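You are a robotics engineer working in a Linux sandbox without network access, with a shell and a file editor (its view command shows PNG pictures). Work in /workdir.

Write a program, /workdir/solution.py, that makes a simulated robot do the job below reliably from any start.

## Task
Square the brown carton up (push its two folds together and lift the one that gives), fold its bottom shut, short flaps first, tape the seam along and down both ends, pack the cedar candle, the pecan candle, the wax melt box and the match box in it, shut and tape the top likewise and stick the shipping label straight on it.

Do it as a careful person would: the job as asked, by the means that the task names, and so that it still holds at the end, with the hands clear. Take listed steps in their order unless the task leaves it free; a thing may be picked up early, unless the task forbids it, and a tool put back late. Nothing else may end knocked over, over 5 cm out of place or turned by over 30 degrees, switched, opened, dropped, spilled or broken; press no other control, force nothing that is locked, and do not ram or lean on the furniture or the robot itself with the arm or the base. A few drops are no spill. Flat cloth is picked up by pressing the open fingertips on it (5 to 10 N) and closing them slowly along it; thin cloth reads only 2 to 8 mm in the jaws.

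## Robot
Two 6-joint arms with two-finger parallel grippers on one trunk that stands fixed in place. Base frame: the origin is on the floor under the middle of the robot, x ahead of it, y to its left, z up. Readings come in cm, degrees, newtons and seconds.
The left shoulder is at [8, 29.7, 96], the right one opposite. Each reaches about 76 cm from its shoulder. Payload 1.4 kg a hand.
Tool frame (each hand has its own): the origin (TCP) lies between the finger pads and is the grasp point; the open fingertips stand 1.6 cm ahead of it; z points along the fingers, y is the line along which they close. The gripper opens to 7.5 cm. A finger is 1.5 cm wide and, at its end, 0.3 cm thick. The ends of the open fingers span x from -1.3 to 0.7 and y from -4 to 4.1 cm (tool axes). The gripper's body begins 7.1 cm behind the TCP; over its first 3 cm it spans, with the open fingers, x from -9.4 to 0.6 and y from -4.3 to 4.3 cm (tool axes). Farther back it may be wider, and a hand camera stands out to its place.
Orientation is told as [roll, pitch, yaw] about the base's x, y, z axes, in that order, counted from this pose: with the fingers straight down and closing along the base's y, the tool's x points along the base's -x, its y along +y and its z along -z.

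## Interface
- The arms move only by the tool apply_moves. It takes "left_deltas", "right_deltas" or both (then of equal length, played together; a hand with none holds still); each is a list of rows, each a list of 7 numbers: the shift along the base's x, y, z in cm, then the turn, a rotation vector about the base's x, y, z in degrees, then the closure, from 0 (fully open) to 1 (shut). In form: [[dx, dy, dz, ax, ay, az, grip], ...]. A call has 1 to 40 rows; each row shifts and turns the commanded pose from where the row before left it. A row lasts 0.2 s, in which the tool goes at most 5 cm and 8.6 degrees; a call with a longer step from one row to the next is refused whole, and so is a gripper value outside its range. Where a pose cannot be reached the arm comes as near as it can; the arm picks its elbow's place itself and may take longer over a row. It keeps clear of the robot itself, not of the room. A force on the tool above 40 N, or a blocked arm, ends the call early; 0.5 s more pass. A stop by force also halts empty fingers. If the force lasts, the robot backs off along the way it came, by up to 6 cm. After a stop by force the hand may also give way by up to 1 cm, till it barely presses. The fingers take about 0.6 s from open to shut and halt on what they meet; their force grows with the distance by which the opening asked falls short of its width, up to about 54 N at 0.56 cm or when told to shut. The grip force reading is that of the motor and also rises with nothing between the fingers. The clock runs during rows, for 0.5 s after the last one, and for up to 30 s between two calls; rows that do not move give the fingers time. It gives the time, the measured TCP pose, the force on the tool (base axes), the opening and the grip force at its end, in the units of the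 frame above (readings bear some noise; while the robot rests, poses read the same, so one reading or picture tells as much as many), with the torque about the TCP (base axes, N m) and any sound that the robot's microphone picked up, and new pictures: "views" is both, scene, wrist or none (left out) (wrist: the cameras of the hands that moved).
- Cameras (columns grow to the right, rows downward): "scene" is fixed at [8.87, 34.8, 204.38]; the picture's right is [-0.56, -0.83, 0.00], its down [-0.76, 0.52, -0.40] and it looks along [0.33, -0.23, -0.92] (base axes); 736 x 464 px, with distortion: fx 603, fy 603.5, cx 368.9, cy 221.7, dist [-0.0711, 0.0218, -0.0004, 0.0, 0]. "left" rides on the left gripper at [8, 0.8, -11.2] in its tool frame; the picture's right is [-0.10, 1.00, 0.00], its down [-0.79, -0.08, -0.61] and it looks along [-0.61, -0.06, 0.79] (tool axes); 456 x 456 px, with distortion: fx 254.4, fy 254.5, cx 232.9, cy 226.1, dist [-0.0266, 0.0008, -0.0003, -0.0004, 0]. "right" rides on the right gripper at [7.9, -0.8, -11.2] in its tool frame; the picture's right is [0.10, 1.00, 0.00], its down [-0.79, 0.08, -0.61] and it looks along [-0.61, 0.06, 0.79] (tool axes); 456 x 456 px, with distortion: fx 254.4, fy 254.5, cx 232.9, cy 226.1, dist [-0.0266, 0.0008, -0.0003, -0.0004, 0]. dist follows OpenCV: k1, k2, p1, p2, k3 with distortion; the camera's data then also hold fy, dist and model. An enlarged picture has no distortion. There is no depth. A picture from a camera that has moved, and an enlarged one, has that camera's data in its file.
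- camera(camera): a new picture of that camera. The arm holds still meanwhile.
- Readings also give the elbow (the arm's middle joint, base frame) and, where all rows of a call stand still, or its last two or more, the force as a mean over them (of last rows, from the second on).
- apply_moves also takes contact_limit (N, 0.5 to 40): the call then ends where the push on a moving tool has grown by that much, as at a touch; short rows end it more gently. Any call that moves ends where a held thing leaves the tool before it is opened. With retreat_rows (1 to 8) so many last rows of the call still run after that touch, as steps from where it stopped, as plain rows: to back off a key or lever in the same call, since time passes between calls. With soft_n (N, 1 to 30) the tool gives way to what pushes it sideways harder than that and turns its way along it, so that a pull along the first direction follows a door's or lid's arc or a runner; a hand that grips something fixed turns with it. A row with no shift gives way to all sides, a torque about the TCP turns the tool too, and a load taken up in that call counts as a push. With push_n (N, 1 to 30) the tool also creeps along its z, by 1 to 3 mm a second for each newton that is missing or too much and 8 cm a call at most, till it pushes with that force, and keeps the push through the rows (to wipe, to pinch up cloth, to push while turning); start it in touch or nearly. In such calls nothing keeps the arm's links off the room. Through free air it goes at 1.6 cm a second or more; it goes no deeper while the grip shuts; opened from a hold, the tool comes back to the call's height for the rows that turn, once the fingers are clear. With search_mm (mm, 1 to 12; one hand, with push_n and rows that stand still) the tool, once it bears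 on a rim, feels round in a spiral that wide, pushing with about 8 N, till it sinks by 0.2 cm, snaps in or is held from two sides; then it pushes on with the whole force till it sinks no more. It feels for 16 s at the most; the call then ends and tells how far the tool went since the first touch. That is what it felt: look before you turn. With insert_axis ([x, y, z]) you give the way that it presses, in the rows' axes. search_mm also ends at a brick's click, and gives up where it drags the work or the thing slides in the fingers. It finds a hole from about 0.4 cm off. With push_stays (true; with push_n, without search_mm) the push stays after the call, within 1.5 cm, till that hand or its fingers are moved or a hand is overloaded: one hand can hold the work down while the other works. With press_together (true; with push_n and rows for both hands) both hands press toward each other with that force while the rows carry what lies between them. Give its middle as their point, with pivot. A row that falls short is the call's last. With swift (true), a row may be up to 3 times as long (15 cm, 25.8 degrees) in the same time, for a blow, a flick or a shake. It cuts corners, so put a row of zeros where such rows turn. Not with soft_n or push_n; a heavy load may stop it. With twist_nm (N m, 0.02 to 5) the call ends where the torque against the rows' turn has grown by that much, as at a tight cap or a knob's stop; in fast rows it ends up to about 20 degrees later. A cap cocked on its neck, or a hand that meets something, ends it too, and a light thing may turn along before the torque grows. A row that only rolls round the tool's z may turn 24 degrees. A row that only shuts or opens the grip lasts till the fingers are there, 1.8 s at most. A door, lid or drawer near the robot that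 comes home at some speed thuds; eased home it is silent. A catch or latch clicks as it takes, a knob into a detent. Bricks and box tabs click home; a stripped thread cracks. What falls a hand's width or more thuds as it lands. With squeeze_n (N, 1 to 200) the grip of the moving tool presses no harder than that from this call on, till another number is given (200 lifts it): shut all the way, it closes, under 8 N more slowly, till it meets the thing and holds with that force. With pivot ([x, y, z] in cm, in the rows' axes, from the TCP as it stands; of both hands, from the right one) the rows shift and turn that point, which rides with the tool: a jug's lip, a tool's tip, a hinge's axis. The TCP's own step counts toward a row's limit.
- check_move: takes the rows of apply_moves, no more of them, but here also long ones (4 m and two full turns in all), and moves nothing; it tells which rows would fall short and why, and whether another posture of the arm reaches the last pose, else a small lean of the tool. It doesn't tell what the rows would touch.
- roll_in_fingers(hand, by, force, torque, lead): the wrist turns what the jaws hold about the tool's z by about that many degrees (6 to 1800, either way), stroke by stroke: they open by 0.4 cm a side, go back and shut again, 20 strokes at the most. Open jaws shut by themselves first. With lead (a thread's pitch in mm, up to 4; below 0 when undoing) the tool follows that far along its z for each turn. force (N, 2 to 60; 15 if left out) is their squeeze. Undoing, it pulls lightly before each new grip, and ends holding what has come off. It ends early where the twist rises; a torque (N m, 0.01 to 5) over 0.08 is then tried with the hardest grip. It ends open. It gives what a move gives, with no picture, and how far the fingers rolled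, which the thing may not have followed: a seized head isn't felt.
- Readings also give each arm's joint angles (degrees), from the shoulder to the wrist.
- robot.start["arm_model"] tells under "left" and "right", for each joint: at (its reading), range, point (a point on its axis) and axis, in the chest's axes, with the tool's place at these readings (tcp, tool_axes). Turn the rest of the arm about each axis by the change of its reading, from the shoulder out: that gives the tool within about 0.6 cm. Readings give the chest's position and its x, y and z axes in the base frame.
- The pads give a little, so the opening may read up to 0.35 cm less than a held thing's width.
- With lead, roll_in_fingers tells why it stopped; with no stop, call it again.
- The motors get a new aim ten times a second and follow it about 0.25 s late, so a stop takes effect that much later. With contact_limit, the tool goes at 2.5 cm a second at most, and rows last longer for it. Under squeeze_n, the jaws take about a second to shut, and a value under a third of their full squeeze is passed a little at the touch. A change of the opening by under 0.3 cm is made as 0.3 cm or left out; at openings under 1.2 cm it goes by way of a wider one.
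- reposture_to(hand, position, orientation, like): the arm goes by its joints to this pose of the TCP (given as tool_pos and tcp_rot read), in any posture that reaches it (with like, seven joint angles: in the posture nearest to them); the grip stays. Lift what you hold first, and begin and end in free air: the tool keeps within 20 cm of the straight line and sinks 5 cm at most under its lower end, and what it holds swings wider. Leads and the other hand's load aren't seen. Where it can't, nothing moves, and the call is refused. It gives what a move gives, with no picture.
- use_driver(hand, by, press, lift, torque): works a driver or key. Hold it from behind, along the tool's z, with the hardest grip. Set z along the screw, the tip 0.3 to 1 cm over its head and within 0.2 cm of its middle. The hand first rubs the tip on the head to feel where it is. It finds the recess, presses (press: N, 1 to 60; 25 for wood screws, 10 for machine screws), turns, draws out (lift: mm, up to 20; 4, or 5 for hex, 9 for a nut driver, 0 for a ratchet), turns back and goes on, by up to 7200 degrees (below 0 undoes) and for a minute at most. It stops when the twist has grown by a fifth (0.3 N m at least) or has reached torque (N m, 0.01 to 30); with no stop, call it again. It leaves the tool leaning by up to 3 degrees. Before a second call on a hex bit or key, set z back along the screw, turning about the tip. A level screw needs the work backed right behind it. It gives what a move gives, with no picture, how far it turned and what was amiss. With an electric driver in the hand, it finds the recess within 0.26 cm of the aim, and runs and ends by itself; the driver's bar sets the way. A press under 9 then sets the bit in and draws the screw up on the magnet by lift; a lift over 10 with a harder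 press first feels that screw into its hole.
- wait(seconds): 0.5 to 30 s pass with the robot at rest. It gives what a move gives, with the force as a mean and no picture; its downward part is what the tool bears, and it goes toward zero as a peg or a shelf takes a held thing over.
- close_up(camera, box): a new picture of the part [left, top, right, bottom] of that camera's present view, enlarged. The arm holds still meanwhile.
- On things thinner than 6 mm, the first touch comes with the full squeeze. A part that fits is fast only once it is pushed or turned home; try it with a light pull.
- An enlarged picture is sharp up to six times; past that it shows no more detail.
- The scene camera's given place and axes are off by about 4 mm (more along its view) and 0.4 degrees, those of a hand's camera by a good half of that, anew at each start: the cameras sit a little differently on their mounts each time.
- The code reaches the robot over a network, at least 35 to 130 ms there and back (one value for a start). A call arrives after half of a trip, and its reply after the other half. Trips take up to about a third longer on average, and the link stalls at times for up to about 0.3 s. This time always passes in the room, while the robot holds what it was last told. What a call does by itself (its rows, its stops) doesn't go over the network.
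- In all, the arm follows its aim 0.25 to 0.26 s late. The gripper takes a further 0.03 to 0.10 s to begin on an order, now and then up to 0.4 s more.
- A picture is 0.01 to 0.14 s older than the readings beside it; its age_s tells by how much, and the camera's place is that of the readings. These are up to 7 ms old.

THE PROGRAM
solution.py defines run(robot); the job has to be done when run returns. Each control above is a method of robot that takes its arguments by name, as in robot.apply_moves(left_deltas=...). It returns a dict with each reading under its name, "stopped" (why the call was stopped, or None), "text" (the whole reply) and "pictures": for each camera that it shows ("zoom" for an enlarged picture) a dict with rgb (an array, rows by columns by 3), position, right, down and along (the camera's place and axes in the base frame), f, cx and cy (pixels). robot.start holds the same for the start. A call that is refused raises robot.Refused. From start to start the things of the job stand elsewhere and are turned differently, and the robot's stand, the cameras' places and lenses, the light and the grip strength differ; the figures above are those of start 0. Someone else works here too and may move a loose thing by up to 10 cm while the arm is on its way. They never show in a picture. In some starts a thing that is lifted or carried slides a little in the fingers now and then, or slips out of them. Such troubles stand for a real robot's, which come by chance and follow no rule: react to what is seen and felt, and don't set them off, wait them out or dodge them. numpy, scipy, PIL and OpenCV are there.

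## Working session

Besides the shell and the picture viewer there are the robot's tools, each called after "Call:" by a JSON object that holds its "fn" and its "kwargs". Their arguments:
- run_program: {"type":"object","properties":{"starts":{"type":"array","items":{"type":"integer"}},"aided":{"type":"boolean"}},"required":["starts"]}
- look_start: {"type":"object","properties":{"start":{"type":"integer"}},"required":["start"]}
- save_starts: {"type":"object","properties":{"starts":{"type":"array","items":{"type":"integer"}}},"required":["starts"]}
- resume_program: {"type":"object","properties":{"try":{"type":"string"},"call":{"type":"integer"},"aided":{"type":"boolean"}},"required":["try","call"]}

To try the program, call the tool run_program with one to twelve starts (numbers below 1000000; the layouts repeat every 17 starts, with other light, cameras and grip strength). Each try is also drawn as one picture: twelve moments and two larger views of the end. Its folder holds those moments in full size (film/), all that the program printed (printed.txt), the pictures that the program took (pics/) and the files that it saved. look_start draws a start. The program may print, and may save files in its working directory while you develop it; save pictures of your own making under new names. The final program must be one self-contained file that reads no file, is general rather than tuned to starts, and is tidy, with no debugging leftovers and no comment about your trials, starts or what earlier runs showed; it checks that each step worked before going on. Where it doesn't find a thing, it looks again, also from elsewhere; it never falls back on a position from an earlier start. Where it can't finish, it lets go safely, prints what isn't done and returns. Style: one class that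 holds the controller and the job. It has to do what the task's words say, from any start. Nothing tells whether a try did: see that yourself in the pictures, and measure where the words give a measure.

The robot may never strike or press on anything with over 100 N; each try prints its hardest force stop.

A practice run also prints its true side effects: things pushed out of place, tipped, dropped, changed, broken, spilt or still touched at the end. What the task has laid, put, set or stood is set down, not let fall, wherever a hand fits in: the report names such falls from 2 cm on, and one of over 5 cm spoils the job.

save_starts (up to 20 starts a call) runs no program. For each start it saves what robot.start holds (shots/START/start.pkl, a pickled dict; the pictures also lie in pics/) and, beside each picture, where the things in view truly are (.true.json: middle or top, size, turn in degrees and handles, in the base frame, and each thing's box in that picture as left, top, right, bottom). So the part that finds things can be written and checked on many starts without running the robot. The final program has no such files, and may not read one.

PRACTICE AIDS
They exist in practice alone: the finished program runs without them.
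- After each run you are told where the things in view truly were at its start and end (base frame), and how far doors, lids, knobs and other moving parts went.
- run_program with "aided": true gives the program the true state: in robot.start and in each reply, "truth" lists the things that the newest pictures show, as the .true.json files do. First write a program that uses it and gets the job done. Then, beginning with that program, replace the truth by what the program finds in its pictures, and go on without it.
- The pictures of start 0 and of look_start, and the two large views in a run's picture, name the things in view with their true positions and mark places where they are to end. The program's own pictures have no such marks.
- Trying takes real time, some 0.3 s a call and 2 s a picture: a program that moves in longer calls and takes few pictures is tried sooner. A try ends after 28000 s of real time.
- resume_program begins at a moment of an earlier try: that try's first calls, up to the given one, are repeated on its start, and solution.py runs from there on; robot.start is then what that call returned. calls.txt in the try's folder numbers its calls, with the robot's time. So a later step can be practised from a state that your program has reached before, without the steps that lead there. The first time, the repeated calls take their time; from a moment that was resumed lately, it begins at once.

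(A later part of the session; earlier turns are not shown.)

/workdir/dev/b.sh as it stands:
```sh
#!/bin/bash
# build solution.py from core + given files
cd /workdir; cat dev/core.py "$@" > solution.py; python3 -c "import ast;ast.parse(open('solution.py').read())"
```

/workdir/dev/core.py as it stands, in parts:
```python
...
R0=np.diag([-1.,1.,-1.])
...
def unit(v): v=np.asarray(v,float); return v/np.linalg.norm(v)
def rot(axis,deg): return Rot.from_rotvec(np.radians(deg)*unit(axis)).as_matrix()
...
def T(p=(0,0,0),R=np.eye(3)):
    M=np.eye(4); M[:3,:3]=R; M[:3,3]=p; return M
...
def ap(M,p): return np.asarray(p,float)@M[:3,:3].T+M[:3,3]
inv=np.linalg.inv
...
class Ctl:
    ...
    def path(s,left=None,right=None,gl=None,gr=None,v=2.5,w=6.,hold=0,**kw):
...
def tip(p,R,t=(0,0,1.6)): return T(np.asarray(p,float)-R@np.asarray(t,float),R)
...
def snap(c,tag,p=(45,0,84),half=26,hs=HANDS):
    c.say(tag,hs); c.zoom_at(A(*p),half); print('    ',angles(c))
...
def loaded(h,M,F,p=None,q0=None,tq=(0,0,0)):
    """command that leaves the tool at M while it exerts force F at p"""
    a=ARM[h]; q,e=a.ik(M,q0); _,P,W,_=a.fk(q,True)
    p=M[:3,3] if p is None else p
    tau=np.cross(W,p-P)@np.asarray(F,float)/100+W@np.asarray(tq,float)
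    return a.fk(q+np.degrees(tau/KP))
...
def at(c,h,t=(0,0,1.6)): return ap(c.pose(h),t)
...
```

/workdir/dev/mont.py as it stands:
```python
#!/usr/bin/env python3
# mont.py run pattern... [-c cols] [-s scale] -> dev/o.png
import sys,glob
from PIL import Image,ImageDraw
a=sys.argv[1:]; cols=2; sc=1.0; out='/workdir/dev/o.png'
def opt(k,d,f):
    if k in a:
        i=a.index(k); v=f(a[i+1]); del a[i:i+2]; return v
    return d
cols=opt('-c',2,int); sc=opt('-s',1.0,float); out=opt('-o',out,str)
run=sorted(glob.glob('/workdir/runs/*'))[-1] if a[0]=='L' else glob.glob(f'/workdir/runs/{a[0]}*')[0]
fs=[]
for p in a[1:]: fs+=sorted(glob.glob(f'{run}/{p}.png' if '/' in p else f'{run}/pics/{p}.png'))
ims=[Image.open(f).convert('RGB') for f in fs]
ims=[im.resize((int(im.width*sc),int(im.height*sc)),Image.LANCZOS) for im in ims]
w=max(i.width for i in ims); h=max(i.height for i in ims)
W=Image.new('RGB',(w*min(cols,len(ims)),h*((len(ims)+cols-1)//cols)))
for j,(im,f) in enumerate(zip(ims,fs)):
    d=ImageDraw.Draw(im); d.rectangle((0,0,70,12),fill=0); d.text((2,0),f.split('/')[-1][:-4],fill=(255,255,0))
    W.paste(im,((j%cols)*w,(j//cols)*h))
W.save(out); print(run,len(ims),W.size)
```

Call:
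{"fn": "run_program", "kwargs": {"starts": [5], "aided": true}}

```text
start 5: the program ran to its end; ended at 20 s after 21 calls; force stops 0; side effects: order carton is still touched; order carton back is still touched; picture: runs/012_start5/film.png
truly, at the start (base frame, cm): brown carton middle [46.2, 3.0, 76.2], turned -92.0 degrees; cedar candle middle [62.0, 29.4, 78.3], turned -91.0 degrees; brown carton inside top [41.7, 3.2, 83.6], turned -92.0 degrees; pecan candle middle [54.0, 20.6, 78.3], turned -91.0 degrees; wax melt box middle [62.0, 20.4, 77.8], turned -91.0 degrees; match box middle [54.0, 29.7, 77.5], turned -91.0 degrees; shipping label middle [49.3, -35.9, 83.5], turned -118.0 degrees; brown carton back bottom flap middle [36.8, -11.1, 77.1], turned to 0.0 degrees (shut 90.0, open 0.0); brown carton back wall middle [45.6, -11.5, 77.1], turned to 178.0 degrees (shut 90.0, open 0.0); brown carton front bottom flap middle [37.5, 3.4, 76.2], turned to 0.0 degrees (shut 90.0, open 0.0); brown carton left bottom flap middle [38.0, 6.6, 76.8], turned to 0.0 degrees (shut 90.0, open 0.0); brown carton left wall middle [46.3, 6.3, 76.8], turned to 2.0 degrees (shut 90.0, open 0.0); brown carton back top flap middle [54.3, -11.8, 77.1], turned to 0.0 degrees (shut 90.0, open 0.0); brown carton front top flap middle [55.0, 2.6, 76.2], turned to 0.0 degrees (shut 90.0, open 0.0); brown carton left top flap middle [54.7, 5.9, 76.8], turned to 0.0 degrees (shut 90.0, open 0.0); teal t-shirt middle [49.1, 63.9, 79.1], its own corners (two of the hem, then the upper outer ends) [[45.9, 62.8, 76.9], [48.5, 62.2, 76.1], [54.9, 55.3, 76.1], [46.4, 73.9, 76.2]], the middle of its top edge [53.4, 65.6, 76.2], 21% lying open
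truly, at the end (base frame, cm): brown carton middle [46.1, 4.4, 76.2], turned -93.0 degrees; cedar candle middle [62.0, 29.4, 78.3], turned -91.0 degrees; brown carton inside top [41.7, 4.7, 83.6], turned -93.0 degrees; pecan candle middle [54.0, 20.6, 78.3], turned -91.0 degrees; wax melt box middle [62.0, 20.4, 77.8], turned -91.0 degrees; match box middle [54.0, 29.7, 77.5], turned -91.0 degrees; shipping label middle [49.3, -35.9, 83.5], turned -118.0 degrees; brown carton right wall middle [45.1, -13.3, 76.8], turned to 5.2 degrees (shut 90.0, open 0.0); brown carton left wall middle [46.3, 7.7, 77.2], turned to 5.2 degrees (shut 90.0, open 0.0); brown carton back wall middle [45.3, -10.0, 77.9], turned to 174.8 degrees (shut 90.0, open 0.0); brown carton right bottom flap middle [36.8, -12.8, 76.8], turned to -0.0 degrees (shut 90.0, open 0.0); brown carton left top flap middle [54.7, 7.3, 77.2], turned to 0.0 degrees (shut 90.0, open 0.0); brown carton left bottom flap middle [38.0, 8.2, 77.2], turned to 0.0 degrees (shut 90.0, open 0.0); brown carton back top flap middle [54.1, -10.5, 77.9], turned to 0.0 degrees (shut 90.0, open 0.0); brown carton back bottom flap middle [36.6, -9.5, 77.9], turned to 0.0 degrees (shut 90.0, open 0.0); brown carton front top flap middle [54.9, 4.0, 76.2], turned to 0.0 degrees (shut 90.0, open 0.0)
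truly, parts that move: brown carton back bottom flap turns from 90 (shut) to 0 (open) degrees: 0 at the start, 0 to 0 on the way, 0 at the end; brown carton back wall turns from 90 (shut) to 0 (open) degrees: 178 at the start, 174.8 to 178 on the way, 174.8 at the end; brown carton front bottom flap turns from 90 (shut) to 0 (open) degrees: 0 at the start, 0 to 0 on the way, 0 at the end; brown carton left bottom flap turns from 90 (shut) to 0 (open) degrees: 0 at the start, 0 to 0 on the way, 0 at the end; brown carton left wall turns from 90 (shut) to 0 (open) degrees: 2 at the start, 2 to 5.2 on the way, 5.2 at the end; brown carton back top flap turns from 90 (shut) to 0 (open) degrees: 0 at the start, 0 to 0 on the way, 0 at the end; brown carton front top flap turns from 90 (shut) to 0 (open) degrees: 0 at the start, 0 to 0 on the way, 0 at the end; brown carton left top flap turns from 90 (shut) to 0 (open) degrees: 0 at the start, 0 to 0 on the way, 0 at the end
#2 touch |l tip[47.1 14.7 76 ] r[-27 -5 1] F[-0 1 5] g0.0 |r tip[45.5 -23.2 75.9] r[0 -6 -2] F[-2 -0 10] g0.0
0.03922427838733711 -0.14232503518739748
#3 F3 |l tip[46.9 14.7 76 ] r[-27 -5 0] F[0 4 10] g0.0 |r tip[45.5 -21 75.9] r[2 -6 -2] F[-1 -2 -1] g0.0
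     bbf=0 brown[46.3, 4.4, 76.2]y-93t0 btf=0 bw=178 fbf=0 ftf=0 lbf=0 ltf=0 lw=2
#6 F6 |l tip[46.9 14.5 76 ] r[-27 -5 0] F[-2 7 10] g0.0 |r tip[45.5 -20.9 76 ] r[2 -5 -2] F[0 -4 1] g0.0
     bbf=0 brown[46.3, 4.4, 76.2]y-93t0 btf=0 bw=178 fbf=0 ftf=0 lbf=0 ltf=0 lw=2
#8 F6 |l tip[46.9 14.5 76 ] r[-27 -5 0] F[-1 6 10] g0.0 |r tip[45.1 -20.9 76.5] r[2 -5 -2] F[1 -4 -1] g0.0
     bbf=0 brown[46.2, 4.4, 76.3]y-93t1 btf=0 bw=178 fbf=0 ftf=0 lbf=0 ltf=0 lw=2
#10 F10 |l tip[46.9 14.4 76.1] r[-27 -5 0] F[2 11 10] g0.0 |r tip[45 -20.7 76.7] r[2 -4 -2] F[-1 -9 -2] g0.0
     bbf=0 brown[46.1, 4.4, 76.4]y-93t1 btf=0 bw=178 fbf=0 ftf=0 lbf=0 ltf=0 lw=2
#12 F15 |l tip[46.9 14.2 76.1] r[-27 -5 0] F[-1 13 8] g0.0 |r tip[45 -20.6 76.7] r[2 -4 -2] F[1 -14 -0] g0.0
     bbf=0 brown[46.1, 4.4, 76.4]y-93t1 btf=0 bw=178 fbf=0 ftf=0 lbf=0 ltf=0 lw=2
#14 F20 |l tip[46.8 14.1 76.1] r[-28 -5 0] F[1 18 7] g0.0 |r tip[45 -20.4 76.8] r[2 -4 -2] F[0 -16 0] g0.0
     bbf=0 brown[46.1, 4.4, 76.4]y-93t1 btf=0 bw=178 fbf=0 ftf=0 lbf=0 ltf=0 lw=2
#16 F25 |l tip[46.8 13.9 76.2] r[-28 -5 -0] F[-1 22 10] g0.0 |r tip[45 -20.2 76.9] r[3 -4 -2] F[0 -21 0] g0.0
     bbf=0 brown[46.1, 4.4, 76.2]y-93t0 btf=0 bw=175 fbf=0 ftf=0 lbf=0 ltf=0 lw=5
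```

```bash
cd /workdir; cat > dev/e3.py <<'E'
DRY=False
def run(robot):
    c=Ctl(robot)
    C=T((46.2,3.0,76),rot(Z,-2)); Rc=C[:3,:3]; u=Rc[:,1]
    P=lambda v,y,z: ap(C,(v,y,z)); Q=lambda p: ap(inv(C),p)
    lw=lambda: c.truth['brown carton left wall']['now']
    RL=Rc@rot(X,-27)@rot(Y,-5)@R0; RR=Rc@rot(X,0)@rot(Y,-5)@R0
    c.path(left=tip(P(0,11.5,10),RL),right=tip(P(0,-26.5,12),RR),gl=1,gr=1)
    c.path(left=tip(P(0,11.5,-1.5),RL),right=tip(P(0,-26.5,-1.5),RR),v=1.5,hold=2)
    zl=Q(at(c,'left'))[2]; zr=Q(at(c,'right'))[2]
    if type(robot).__name__=='Dry':
        zl=zr=0; globals()['loaded']=lambda h,M,*a: M
    pl=P(0,11.2,zl)
    for F,z in ((3,0),(6,0),(6,2),(27,2),(12,3.5)):
        pr=P(0,-24.6,zr+z)
        ok=c.path(left=loaded('left',tip(pl,RL),-F*u-10*Z,pl),right=loaded('right',tip(pr,RR),F*u,pr),v=.7,w=2,hold=1)
    snap(c,f'F{F}',(45,-3,80))
    def poses(th,F):
        t=np.radians(th); s=min(10,10*(1-np.cos(t)))
        pl=P(0,11.4-s,zl+(.8 if th>30 else 0)); pr=P(0,11.4-s-21.6-14.5*np.cos(t),zr+14.5*np.sin(t)-.5)
        d=unit(pl-pr); Rl=Rc@rot(X,-np.clip(th-55,27,55))@rot(Y,-5)@R0
        return loaded('left',tip(pl,Rl),-F*d,pl),loaded('right',tip(pr,Rc@rot(Y,-12)@R0),F*d,pr)
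    cur=15
    for th in (30,60,90,110):
        L,R=zip(*[poses(a,4) for a in np.linspace(cur,th,5)[1:]]); c.path(left=L,right=R,v=1,w=3,hold=1); snap(c,f'th{th}',(45,-3,80))
        cur=max(15,th-45)
        if th==30: cur=30; continue
        L,R=zip(*[poses(a,0) for a in np.linspace(th,cur,5)[1:]]); c.path(left=L,right=R,v=1,w=3,hold=1); snap(c,f'back',(45,-3,80))
    c.robot.wait(seconds=20); snap(c,'wait',(45,-3,80))
E
dev/b.sh dev/e3.py; dev/dry.py 5
```

```text
call 2 {'l:pecan candle': -0.5, 'l:tray': -0.1}
call 3 {'l:pecan candle': -0.4, 'l:tray': 0.3}
call 4 {'l:pecan candle': 0.1}
call 5 {'l:pecan candle': 0.1}
call 6 {'l:pecan candle': 0.1}
call 7 {'l:pecan candle': 0.1}
call 10 {'l:pecan candle': 0.1}
call 14 {'l:pecan candle': 0.1}
call 16 {'l:pecan candle': 0.3} (25 calls)
```

Call:
{"fn": "run_program", "kwargs": {"starts": [5], "aided": true}}

```text
start 5: the program ran to its end; ended at 63 s after 25 calls; force stops 0; side effects: order carton left is still touched; picture: runs/013_start5/film.png
truly, at the start (base frame, cm): brown carton middle [46.2, 3.0, 76.2], turned -92.0 degrees; cedar candle middle [62.0, 29.4, 78.3], turned -91.0 degrees; brown carton inside top [41.7, 3.2, 83.6], turned -92.0 degrees; pecan candle middle [54.0, 20.6, 78.3], turned -91.0 degrees; wax melt box middle [62.0, 20.4, 77.8], turned -91.0 degrees; match box middle [54.0, 29.7, 77.5], turned -91.0 degrees; shipping label middle [49.3, -35.9, 83.5], turned -118.0 degrees; brown carton back bottom flap middle [36.8, -11.1, 77.1], turned to 0.0 degrees (shut 90.0, open 0.0); brown carton back wall middle [45.6, -11.5, 77.1], turned to 178.0 degrees (shut 90.0, open 0.0); brown carton front bottom flap middle [37.5, 3.4, 76.2], turned to 0.0 degrees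 (shut 90.0, open 0.0); brown carton left bottom flap middle [38.0, 6.6, 76.8], turned to 0.0 degrees (shut 90.0, open 0.0); brown carton left wall middle [46.3, 6.3, 76.8], turned to 2.0 degrees (shut 90.0, open 0.0); brown carton back top flap middle [54.3, -11.8, 77.1], turned to 0.0 degrees (shut 90.0, open 0.0); brown carton front top flap middle [55.0, 2.6, 76.2], turned to 0.0 degrees (shut 90.0, open 0.0); brown carton left top flap middle [54.7, 5.9, 76.8], turned to 0.0 degrees (shut 90.0, open 0.0); teal t-shirt middle [49.1, 63.9, 79.1], its own corners (two of the hem, then the upper outer ends) [[45.9, 62.8, 76.9], [48.5, 62.2, 76.1], [54.9, 55.3, 76.1], [46.4, 73.9, 76.2]], the middle of its top edge [53.4, 65.6, 76.2], 21% lying open
truly, at the end (base frame, cm): brown carton middle [46.2, 5.7, 76.2], turned -92.0 degrees; cedar candle middle [62.1, 29.6, 78.3], turned -92.0 degrees; brown carton inside top [41.7, 5.9, 83.6], turned -92.0 degrees; pecan candle middle [54.0, 20.8, 78.3], turned -92.0 degrees; wax melt box middle [62.0, 20.6, 77.8], turned -92.0 degrees; match box middle [54.1, 29.9, 77.5], turned -92.0 degrees; shipping label middle [49.3, -35.9, 83.5], turned -118.0 degrees; brown carton left wall middle [46.3, 8.9, 76.8], turned to 2.0 degrees (shut 90.0, open 0.0); brown carton left bottom flap middle [37.9, 9.3, 76.8], turned to 0.0 degrees (shut 90.0, open 0.0); brown carton left top flap middle [54.7, 8.6, 76.8], turned to 0.0 degrees (shut 90.0, open 0.0); brown carton front bottom flap middle [37.4, 6.0, 76.2], turned to 0.0 degrees (shut 90.0, open 0.0); brown carton front top flap middle [54.9, 5.3, 76.2], turned to 0.0 degrees (shut 90.0, open 0.0); brown carton back wall middle [45.6, -8.8, 77.1], turned to 178.0 degrees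 (shut 90.0, open 0.0); brown carton back bottom flap middle [36.8, -8.4, 77.1], turned to 0.1 degrees (shut 90.0, open 0.0); brown carton back top flap middle [54.3, -9.2, 77.1], turned to 0.1 degrees (shut 90.0, open 0.0); order tray middle [58.0, 25.2, 76.6], turned -92.0 degrees
truly, parts that move: brown carton back bottom flap turns from 90 (shut) to 0 (open) degrees: 0 at the start, 0 to 0.1 on the way, 0.1 at the end; brown carton back wall turns from 90 (shut) to 0 (open) degrees: 178 at the start, 168.2 to 178 on the way, 178 at the end; brown carton front bottom flap turns from 90 (shut) to 0 (open) degrees: 0 at the start, 0 to 0.1 on the way, 0 at the end; brown carton left bottom flap turns from 90 (shut) to 0 (open) degrees: 0 at the start, 0 to 0 on the way, 0 at the end; brown carton left wall turns from 90 (shut) to 0 (open) degrees: 2 at the start, 2 to 11.8 on the way, 2 at the end; brown carton back top flap turns from 90 (shut) to 0 (open) degrees: 0 at the start, 0 to 0.1 on the way, 0.1 at the end; brown carton front top flap turns from 90 (shut) to 0 (open) degrees: 0 at the start, 0 to 0.1 on the way, 0 at the end; brown carton left top flap turns from 90 (shut) to 0 (open) degrees: 0 at the start, 0 to 0 on the way, 0 at the end
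#7 F12 |l tip[46.9 14.3 76.1] r[-27 -5 0] F[-0 12 11] g0.0 |r tip[45.3 -20.3 78.9] r[2 -5 -2] F[-1 -10 -1] g0.0
     bbf=-0 brown[46.3, 4.4, 76.3]y-93t1 btf=0 bw=168 fbf=0 ftf=0 lbf=-0 ltf=0 lw=12
#10 th30 |l tip[46.6 13.5 76.2] r[-27 -5 0] F[-1 5 0] g0.0 |r tip[44.5 -21.3 81.4] r[0 -10 -2] F[0 -4 -1] g0.0
     bbf=-0 brown[45.7, 3.5, 77.6]y-94t7 btf=0 bw=174 fbf=0 ftf=0 lbf=-0 ltf=0 lw=6
#12 th60 |l tip[46.3 11.7 76.2] r[-24 -4 1] F[-3 8 -2] g0.0 |r tip[44.6 -21.7 87 ] r[-4 -10 -1] F[-0 -9 0] g0.0
     bbf=-0 brown[45.6, 2.1, 79.2]y-93t17 btf=0 bw=174 fbf=0 ftf=0 lbf=-0 ltf=0 lw=6
#14 back |l tip[46.8 14 76.1] r[-26 -5 0] F[0 -0 0] g0.0 |r tip[45.4 -21.4 79.9] r[-0 -13 -2] F[-0 1 0] g0.0
     bbf=0 brown[46.0, 3.3, 76.2]y-93t0 btf=0 bw=178 fbf=0 ftf=0 lbf=0 ltf=0 lw=2
#16 th90 |l tip[46.8 2.7 79 ] r[-39 -6 0] F[0 0 1] g0.0 |r tip[45.2 -15.4 89.3] r[4 -12 -2] F[-2 -0 -0] g0.0
     bbf=0 brown[45.8, 0.8, 76.2]y-92t0 btf=0 bw=178 fbf=0 ftf=0 lbf=0 ltf=0 lw=2
#18 back |l tip[46.7 10.5 77 ] r[-29 -5 0] F[3 -2 1] g0.0 |r tip[45.2 -20 85.6] r[0 -12 -2] F[2 1 0] g0.0
     bbf=0 brown[46.2, 5.0, 76.2]y-92t0 btf=0 bw=178 fbf=0 ftf=0 lbf=0 ltf=0 lw=2
#20 th110 |l tip[46.3 3 79 ] r[-58 -5 0] F[-0 0 1] g0.0 |r tip[45.5 -10.5 88.8] r[4 -12 -2] F[-2 -2 -0] g0.0
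     bbf=0 brown[46.1, 4.8, 76.2]y-92t0 btf=0 bw=178 fbf=0 ftf=0 lbf=0 ltf=0 lw=2
#22 back |l tip[46.2 7.3 77.2] r[-30 -4 0] F[2 -3 1] g0.0 |r tip[45.3 -18.9 88.2] r[-0 -11 -2] F[2 1 1] g0.0
     bbf=0 brown[46.2, 5.7, 76.2]y-92t0 btf=0 bw=178 fbf=0 ftf=0 lbf=0 ltf=0 lw=2
#23 wait |l tip[46.2 7.3 77.2] r[-30 -4 0] F[2 -3 1] g0.0 |r tip[45.3 -18.9 88.2] r[-0 -11 -2] F[2 1 1] g0.0
     bbf=0 brown[46.2, 5.7, 76.2]y-92t0 btf=0 bw=178 fbf=0 ftf=0 lbf=0 ltf=0 lw=2
```

```bash
cd /workdir; dev/mont.py L '*zoom' -c 3 -s 0.55
```

```text
/workdir/runs/013_start5 9 (1212, 759)
```

View /workdir/dev/o.png

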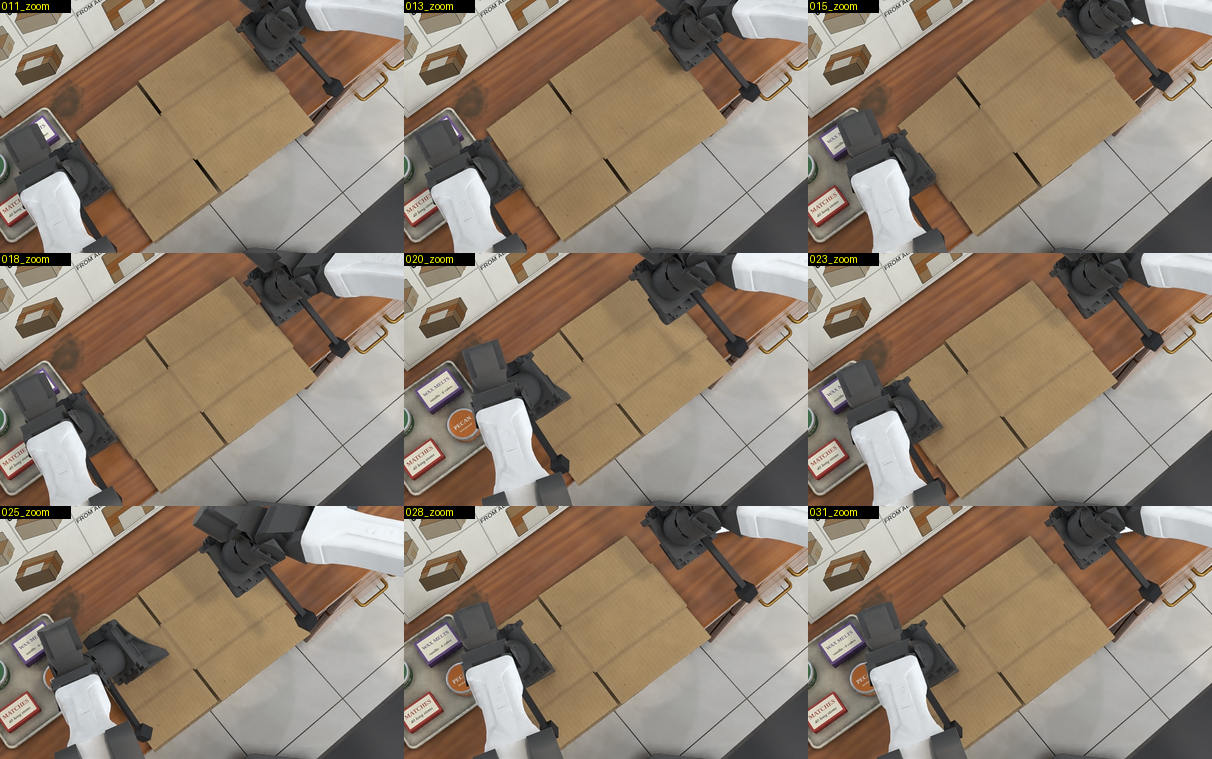

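```bash
cd /workdir; ls -la . dev runs; cat dev/core.py
```

```text
.:
total 44
drwxr-xr-x  7 agent agent  4096 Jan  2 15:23 .
drwxr-xr-x 22 root  root   4096 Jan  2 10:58 ..
drwxr-xr-x  2 agent agent  4096 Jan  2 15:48 dev
drwxr-xr-x  2 agent agent  4096 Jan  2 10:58 pics
drwxr-xr-x 14 agent agent  4096 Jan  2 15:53 runs
drwxr-xr-x 19 agent agent  4096 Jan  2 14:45 shots
-rw-r--r--  1 agent agent 13251 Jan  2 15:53 solution.py
drwxr-xr-x  3 agent agent  4096 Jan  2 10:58 start0

dev:
total 12088
drwxr-xr-x 2 agent agent    4096 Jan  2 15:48 .
drwxr-xr-x 7 agent agent    4096 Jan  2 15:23 ..
-rwxr-xr-x 1 agent agent     167 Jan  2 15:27 b.sh
-rw-r--r-- 1 agent agent 1039655 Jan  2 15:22 board.png
-rw-r--r-- 1 agent agent   11651 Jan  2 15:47 core.py
-rwxr-xr-x 1 agent agent    3646 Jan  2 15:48 dry.py
-rw-r--r-- 1 agent agent     726 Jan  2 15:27 e1.py
-rw-r--r-- 1 agent agent     508 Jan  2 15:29 e2.py
-rw-r--r-- 1 agent agent    1600 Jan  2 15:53 e3.py
-rw-r--r-- 1 agent agent  730133 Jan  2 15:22 gun.png
-rw-r--r-- 1 agent agent 3044522 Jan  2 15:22 m0.png
-rw-r--r-- 1 agent agent 2091607 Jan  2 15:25 m12.png
-rw-r--r-- 1 agent agent 3111631 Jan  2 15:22 m6.png
-rwxr-xr-x 1 agent agent    1050 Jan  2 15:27 mont.py
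-rw-r--r-- 1 agent agent 1365963 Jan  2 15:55 o.png
-rw-r--r-- 1 agent agent  930866 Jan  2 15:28 o1.png
-rw-r--r-- 1 agent agent    2009 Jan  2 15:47 tools.py

runs:
total 56
drwxr-xr-x 14 agent agent 4096 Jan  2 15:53 .
drwxr-xr-x  7 agent agent 4096 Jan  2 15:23 ..
drwxr-xr-x  4 agent agent 4096 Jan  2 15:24 002_start0
drwxr-xr-x  4 agent agent 4096 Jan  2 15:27 003_start0
drwxr-xr-x  4 agent agent 4096 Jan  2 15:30 004_start3
drwxr-xr-x  4 agent agent 4096 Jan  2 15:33 005_start0
drwxr-xr-x  4 agent agent 4096 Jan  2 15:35 006_start0
drwxr-xr-x  4 agent agent 4096 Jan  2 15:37 007_start0
drwxr-xr-x  4 agent agent 4096 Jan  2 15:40 008_start0
drwxr-xr-x  4 agent agent 4096 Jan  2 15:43 009_start7
drwxr-xr-x  4 agent agent 4096 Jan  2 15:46 010_start9
drwxr-xr-x  4 agent agent 4096 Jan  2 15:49 011_start5
drwxr-xr-x  4 agent agent 4096 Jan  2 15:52 012_start5
drwxr-xr-x  4 agent agent 4096 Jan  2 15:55 013_start5
import numpy as np, cv2, pickle, json
from scipy.spatial.transform import Rotation as Rot
np.set_printoptions(precision=2, suppress=True, linewidth=200)
A=lambda *a: np.array(a,float)
R0=np.diag([-1.,1.,-1.])
X,Y,Z=np.eye(3)
def unit(v): v=np.asarray(v,float); return v/np.linalg.norm(v)
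def rot(axis,deg): return Rot.from_rotvec(np.radians(deg)*unit(axis)).as_matrix()
def rpy(r,p,y): return Rot.from_euler('xyz',[r,p,y],degrees=True).as_matrix()@R0
def to_rpy(R): return Rot.from_matrix(R@R0).as_euler('xyz',degrees=True)
def rotvec(R): return Rot.from_matrix(R).as_rotvec(degrees=True)
def T(p=(0,0,0),R=np.eye(3)):
    M=np.eye(4); M[:3,:3]=R; M[:3,3]=p; return M
def frame(z,x=None,y=None):
    z=unit(z)
    if x is not None:
        x=unit(np.asarray(x,float)-z*np.dot(x,z)); y=np.cross(z,x)
    else:
        y=unit(np.asarray(y,float)-z*np.dot(y,z)); x=np.cross(y,z)
    return np.column_stack([x,y,z])
def ap(M,p): return np.asarray(p,float)@M[:3,:3].T+M[:3,3]
inv=np.linalg.inv
def lerp(Ma,Mb,s):
    return T(Ma[:3,3]+s*(Mb[:3,3]-Ma[:3,3]),Rot.from_rotvec(s*rotvec(Mb[:3,:3]@Ma[:3,:3].T),degrees=True).as_matrix()@Ma[:3,:3])
def shift(M,d):
    M=M.copy(); M[:3,3]+=d; return M
def about(p,axis,deg):
    R=rot(axis,deg); p=np.asarray(p,float); return T(p-R@p,R)
MODEL={'left': {'at': [8.16, 2.61, 0.0, 102.89, 74.55, 90.42, 8.16], 'range': [[-148.0, 173.0], [-88.0, 118.0], [0.0, 0.0], [2.0, 175.0], [-88.0, 88.0], [2.0, 178.0], [-118.0, 118.0]], 'point': [[6.0, 30.0, -4.09], [7.98, 29.71, 0.0], [7.98, 29.71, 0.0], [9.17, 29.54, 26.37], [34.12, 25.96, 25.61], [38.03, 25.41, 18.21], [34.12, 25.99, 14.68]], 'axis': [[0.0, 0.0, -1.0], [0.142, 0.9899, 0.0], [0.0, 0.0, 0.0], [0.142, 0.9899, 0.0], [0.142, 0.9899, 0.0], [0.9899, -0.142, -0.0007], [-0.0004, -0.0074, 1.0]], 'tcp': [29.73, 26.09, 1.58], 'tool_axes': [[-1.0, 0.0001, -0.0004], [0.0001, 1.0, 0.0074], [0.0004, 0.0074, -1.0]]}, 'right': {'at': [46.69, 22.06, 0.0, 78.93, 78.57, 89.41, 46.43], 'range': [[-148.0, 173.0], [-88.0, 118.0], [0.0, 0.0], [2.0, 175.0], [-88.0, 88.0], [2.0, 178.0], [-118.0, 118.0]], 'point':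 [[6.0, -30.0, -4.09], [7.37, -28.54, 0.0], [7.37, -28.54, 0.0], [14.17, -21.33, 24.47], [31.45, -2.99, 25.69], [34.2, -0.08, 18.32], [31.48, -2.91, 14.76]], 'axis': [[0.0, 0.0, 1.0], [-0.7277, 0.6859, 0.0], [0.0, 0.0, 0.0], [-0.7277, 0.6859, 0.0], [-0.7277, 0.6859, 0.0], [-0.6859, -0.7277, -0.0076], [-0.0022, 0.0125, -0.9999]], 'tcp': [27.06, -2.77, 1.67], 'tool_axes': [[-1.0, -0.0047, 0.0022], [-0.0047, 0.9999, 0.0125], [-0.0022, 0.0125, -0.9999]]}}
def rodr(k,a):
    K=np.array([[0,-k[2],k[1]],[k[2],0,-k[0]],[-k[1],k[0],0]])
    return np.eye(3)+np.sin(a)*K+(1-np.cos(a))*K@K
class Arm:
    J=[0,1,3,4,5,6]
    def __init__(s,m,chest=(0,0,96)):
        s.at=np.array(m['at'])[s.J]; s.lo,s.hi=np.array(m['range'])[s.J].T
        s.pt=np.array(m['point'])[s.J]+chest; s.ax=np.array([unit(m['axis'][j]) for j in s.J])
        s.M=T(np.array(m['tcp'])+chest,Rot.from_matrix(np.array(m['tool_axes']).T).as_matrix())
    def fk(s,q,full=False):
        R=np.eye(3); t=np.zeros(3); P=[];W=[];L=[]
        for i in range(6):
            P.append(R@s.pt[i]+t); W.append(R@s.ax[i])
            r=rodr(s.ax[i],np.radians(q[i]-s.at[i]))
            t=t+R@(s.pt[i]-r@s.pt[i]); R=R@r; L.append(T(t,R))
        M=T(t,R)@s.M
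        return (M,np.array(P),np.array(W),L) if full else M
    def ik(s,M,q=None,n=60):
        if q is None:
            d=M[:3,3]-M[:3,2]*17-s.pt[0]
            q=np.array([np.degrees(np.arctan2(d[1],d[0]))*s.ax[0][2],30,80,30,90,0.])
        q=np.array(q,float)
        for _ in range(n):
            F,P,W,_=s.fk(q,True)
            e=np.r_[M[:3,3]-F[:3,3],15*cv2.Rodrigues(M[:3,:3]@F[:3,:3].T)[0].ravel()]
            if np.abs(e).max()<0.01: break
            Jm=np.vstack([np.cross(W,F[:3,3]-P).T,15*W.T])
            d=np.degrees(Jm.T@np.linalg.solve(Jm@Jm.T+0.3*np.eye(6),e))
            q=np.clip(q+d*min(1,25/np.abs(d).max()),s.lo,s.hi)
        return q,np.linalg.norm(e)
    def margin(s,M,q=None):
        q,e=s.ik(M,q)
        return (-e*10 if e>0.05 else min((q-s.lo).min(),(s.hi-q).min())),q
ARM={h:Arm(MODEL[h]) for h in MODEL}
def project(pic,P):
    d=np.asarray(P,float)-pic['position']
    z=d@pic['along']; x=d@pic['right']/z; y=d@pic['down']/z
    if pic.get('dist') is not None:
        k1,k2,p1,p2,k3=pic['dist']; r=x*x+y*y; g=1+r*(k1+r*(k2+r*k3))
        x,y=x*g+2*p1*x*y+p2*(r+2*x*x),y*g+p1*(r+2*y*y)+2*p2*x*y
    return np.stack([pic['f']*x+pic['cx'],pic.get('fy',pic['f'])*y+pic['cy']],-1)
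def rays(pic,uv):
    uv=np.asarray(uv,float)
    K=np.array([[pic['f'],0,pic['cx']],[0,pic.get('fy',pic['f']),pic['cy']],[0,0,1]])
    n=cv2.undistortPoints(uv.reshape(-1,1,2),K,np.array(pic['dist'],float) if pic.get('dist') is not None else None).reshape(uv.shape)
    return n[...,:1]*np.array(pic['right'])+n[...,1:]*np.array(pic['down'])+np.array(pic['along'])
def on_plane(pic,uv,z):
    d=rays(pic,uv); return pic['position']+d*((z-pic['position'][2])/d[...,2:])
HANDS=('left','right')
class Ctl:
    def __init__(s,robot):
        s.robot=robot; s.r=robot.start; s.n=0
        s.cmd={h:s.pose(h) for h in HANDS}
        s.grip={h:(0. if s.r[h+'_finger_force']<3 and s.r[h+'_finger_gap']>7 else 1. if s.r[h+'_finger_force']>3 else 1-s.r[h+'_finger_gap']/7.5) for h in HANDS}
        s.truth={}; s.note(s.r)
    def note(s,r):
        for t in r.get('truth',[]) or []: s.truth[t['name']]=t
    def pose(s,h): return T(s.r[h+'_tool_pos'],rpy(*s.r[h+'_tcp_rot']))
    def q(s,h): return np.array(s.r[h+'_joint angles'])[Arm.J]
    def force(s,h): return np.array(s.r[h+'_wrist_force'])
    def took(s,r):
        s.n+=1
        if 'left_tool_pos' in r: s.r=r
        s.note(r); return r
    def path(s,left=None,right=None,gl=None,gr=None,v=2.5,w=6.,hold=0,**kw):
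        P={'left':left,'right':right}; G={'left':gl,'right':gr}
        P={h:([p] if isinstance(p,np.ndarray) else list(p)) for h,p in P.items() if p is not None}
        for h in HANDS:
            if G[h] is not None:
                s.grip[h]=G[h]; P.setdefault(h,[s.cmd[h]])
        m=max(len(p) for p in P.values())
        P={h:[s.cmd[h]]+p+[p[-1]]*(m-len(p)) for h,p in P.items()}
        seq={h:[s.cmd[h]] for h in P}
        for i in range(m):
            n=1
            for h,p in P.items():
                n=max(n,int(np.ceil(max(np.linalg.norm(p[i+1][:3,3]-p[i][:3,3])/v,np.linalg.norm(rotvec(p[i+1][:3,:3]@p[i][:3,:3].T))/w)-1e-6)))
            for h,p in P.items(): seq[h]+=[lerp(p[i],p[i+1],k/n) for k in range(1,n+1)]
        for h in P: seq[h]+=[seq[h][-1]]*hold
        N=len(next(iter(seq.values())))-1
        views=kw.pop('views',None)
        for a in range(0,N,40):
            b=min(a+40,N); args=dict(kw)
            for h,q in seq.items():
                args[h+'_deltas']=[[*map(float,q[i+1][:3,3]-q[i][:3,3]),*map(float,rotvec(q[i+1][:3,:3]@q[i][:3,:3].T)),float(s.grip[h])] for i in range(a,b)]
            if views and b==N: args['views']=views
            r=s.took(s.robot.apply_moves(**args))
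            short=[k for k in r if 'out of reach' in k]
            if r['stopped'] or short:
                print('  STOP',r['stopped'],[(k[:5],r[k]) for k in short])
                for h in seq: s.cmd[h]=s.pose(h)
                return False
            for h in seq: s.cmd[h]=seq[h][b]
        return True
    def go(s,h,M=None,g=None,**kw):
        return s.path(**{h:M if M is not None else s.cmd[h],'g'+h[0]:g},**kw)
    def by(s,h,d,**kw): return s.go(h,shift(s.cmd[h],d),**kw)
    def repost(s,h,M,like=None):
        kw={} if like is None else {'like':[float(x) for x in np.insert(like,2,0)]}
        s.took(s.robot.reposture_to(hand=h,position=[float(x) for x in M[:3,3]],orientation=[float(x) for x in to_rpy(M[:3,:3])],**kw)); s.cmd[h]=M
    def cam(s,c): return s.took(s.robot.camera(camera=c))['pictures'][c]
    def zoom(s,c,box): return s.took(s.robot.close_up(camera=c,box=[int(b) for b in box]))['pictures']['zoom']
    def zoom_at(s,p,half=25):
        sc=s.scene if hasattr(s,'scene') else s.cam('scene'); s.scene=sc
        u=project(sc,p); k=half*sc['f']/np.linalg.norm(p-sc['position'])
        return s.zoom('scene',[max(0,u[0]-k*1.3),max(0,u[1]-k*.85),min(735,u[0]+k*1.3),min(463,u[1]+k*.85)])
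    def say(s,tag,hs=HANDS):
        for h in hs:
            M=s.pose(h); c=s.cmd[h]
            print(f"#{s.n} t{s.r['t']:.0f} {tag} {h[0]} p{M[:3,3]} e{M[:3,3]-c[:3,3]} er{rotvec(M[:3,:3]@c[:3,:3].T).round(1)} F{s.force(h).round(1)} g{s.r[h+'_finger_gap']}/{s.r[h+'_finger_force']}")
def tip(p,R,t=(0,0,1.6)): return T(np.asarray(p,float)-R@np.asarray(t,float),R)
def angles(c):
    o=[]
    for t in c.r.get('truth',[]) or []:
        n=t['name']
        if 'now' in t and 'carton' in n: o.append(''.join(w[0] for w in n.split()[2:])+f"={t['now']:.0f}")
        elif n in('brown carton','red tape gun'): o.append(f"{n[:5]}{t['centre']}y{t['yaw']:.0f}t{t['tilt']:.0f}")
    return ' '.join(sorted(o))
def snap(c,tag,p=(45,0,84),half=26,hs=HANDS):
    c.say(tag,hs); c.zoom_at(A(*p),half); print('    ',angles(c))
KP=np.array([80,80,80,10,10,10.])
def loaded(h,M,F,p=None,q0=None,tq=(0,0,0)):
    """command that leaves the tool at M while it exerts force F at p"""
    a=ARM[h]; q,e=a.ik(M,q0); _,P,W,_=a.fk(q,True)
    p=M[:3,3] if p is None else p
    tau=np.cross(W,p-P)@np.asarray(F,float)/100+W@np.asarray(tq,float)
    return a.fk(q+np.degrees(tau/KP))
LOG=[]
_took=Ctl.took
def say2(s,tag,hs=HANDS):
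    for h in hs: LOG.append((h,s.cmd[h].copy(),s.q(h),s.force(h),np.array(s.r[h+'_wrist_torque']),s.pose(h)))
    pickle.dump(LOG,open('log.pkl','wb'))
    o=f"#{s.n} {tag}"
    for h in hs:
        M=s.pose(h); p=ap(M,(0,0,1.6))
        o+=f" |{h[0]} tip{p.round(1)} r{to_rpy(M[:3,:3]).round(0)} F{s.force(h).round(0)} g{s.r[h+'_finger_gap']:.1f}"
    print(' '.join(o.replace('. ',' ').replace('.]',']').split()).replace('[ ','['))
Ctl.say=say2
def wzoom(c,h,p,half):
    pic=c.cam(h); u=project(pic,p); k=half*pic['f']/((p-pic['position'])@pic['along'])
    return c.zoom(h,[max(0,u[0]-k),max(0,u[1]-k),min(455,u[0]+k),min(455,u[1]+k)])
def at(c,h,t=(0,0,1.6)): return ap(c.pose(h),t)
def servo(c,h,M,n=2,**kw):
    for i in range(n):
        e=M[:3,3]-c.pose(h)[:3,3]
        if i==0: c.go(h,M,hold=1,**kw)
        else: c.by(h,e,hold=1,v=.5)
def hand_spheres(g,side):
    S=[]
    for s in (-1,1):
        y=lambda d: s*(g/2+d)
        S+=[(x,y(.15),1.35,.25) for x in (-.35,.35)]+[(x,y(.3),0,.35) for x in (.25,-.6,-1.3)]
        S+=[(x,y(.55),-2,.6) for x in (0,-1.5,-3)]+[(x,y(1.1),-4.3,1) for x in (-.4,-2.5,-4.5)]
        S+=[(x,y(1.9),-5.8,1) for x in (-.4,-3,-6,-8.5)]
    S+=[(x,y,-7.5,1.3) for x in (-.6,-4.4,-8.2) for y in (-3.1,0,3.1)]
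    S+=[(-8.3,0,-9.5,1.5),(-4.4,0,-10.5,3),(-4.4,0,-13.5,3.1),(-4.4,0,-16.6,3.3)]
    S+=[(1,side*.4,-11.5,.7),(3,side*.5,-11.5,.7),(5.5,side*.6,-11.5,.7),(8.7,side*.8,-11.8,1.8)]
    return np.array(S)
NF=24
def arm_spheres(h,q,g):
    a=ARM[h]; M,P,W,L=a.fk(q,True)
    S=hand_spheres(g,1 if h=='left' else -1); S[:,:3]=ap(M,S[:,:3])
    w=ap(M,(-4.4,0,-16.6)); k=unit(P[4]-w); f=unit(P[3]-P[2]); n=np.cross(f,W[2])
    e=P[2]+n*5.8+f*1.4
    o=[(*(w+k*5.3),3.7),(*((w+k*4+P[3])/2),3.7),(*P[3],4.4),(*P[2],5),(*e,4.6)]
    o+=[(*(e+(P[3]-e)*t),3.9) for t in (.2,.4,.6,.8)]+[(*(P[2]+(P[1]-P[2])*t),3.9) for t in (.2,.4,.6)]
    return np.vstack([S,o])
def box_gap(S,M,half):
    d=np.abs(ap(inv(M),S[:,:3]))-half
    return np.linalg.norm(np.maximum(d,0),axis=1)+np.minimum(d.max(1),0)-S[:,3]
def sph_gap(S,Q): return (np.linalg.norm(S[:,None,:3]-Q[None,:,:3],axis=2)-S[:,None,3]-Q[None,:,3]).min(1)
PLATE=(T((4.5,0,87.8)),A(11.5,41.5,1.5))
```

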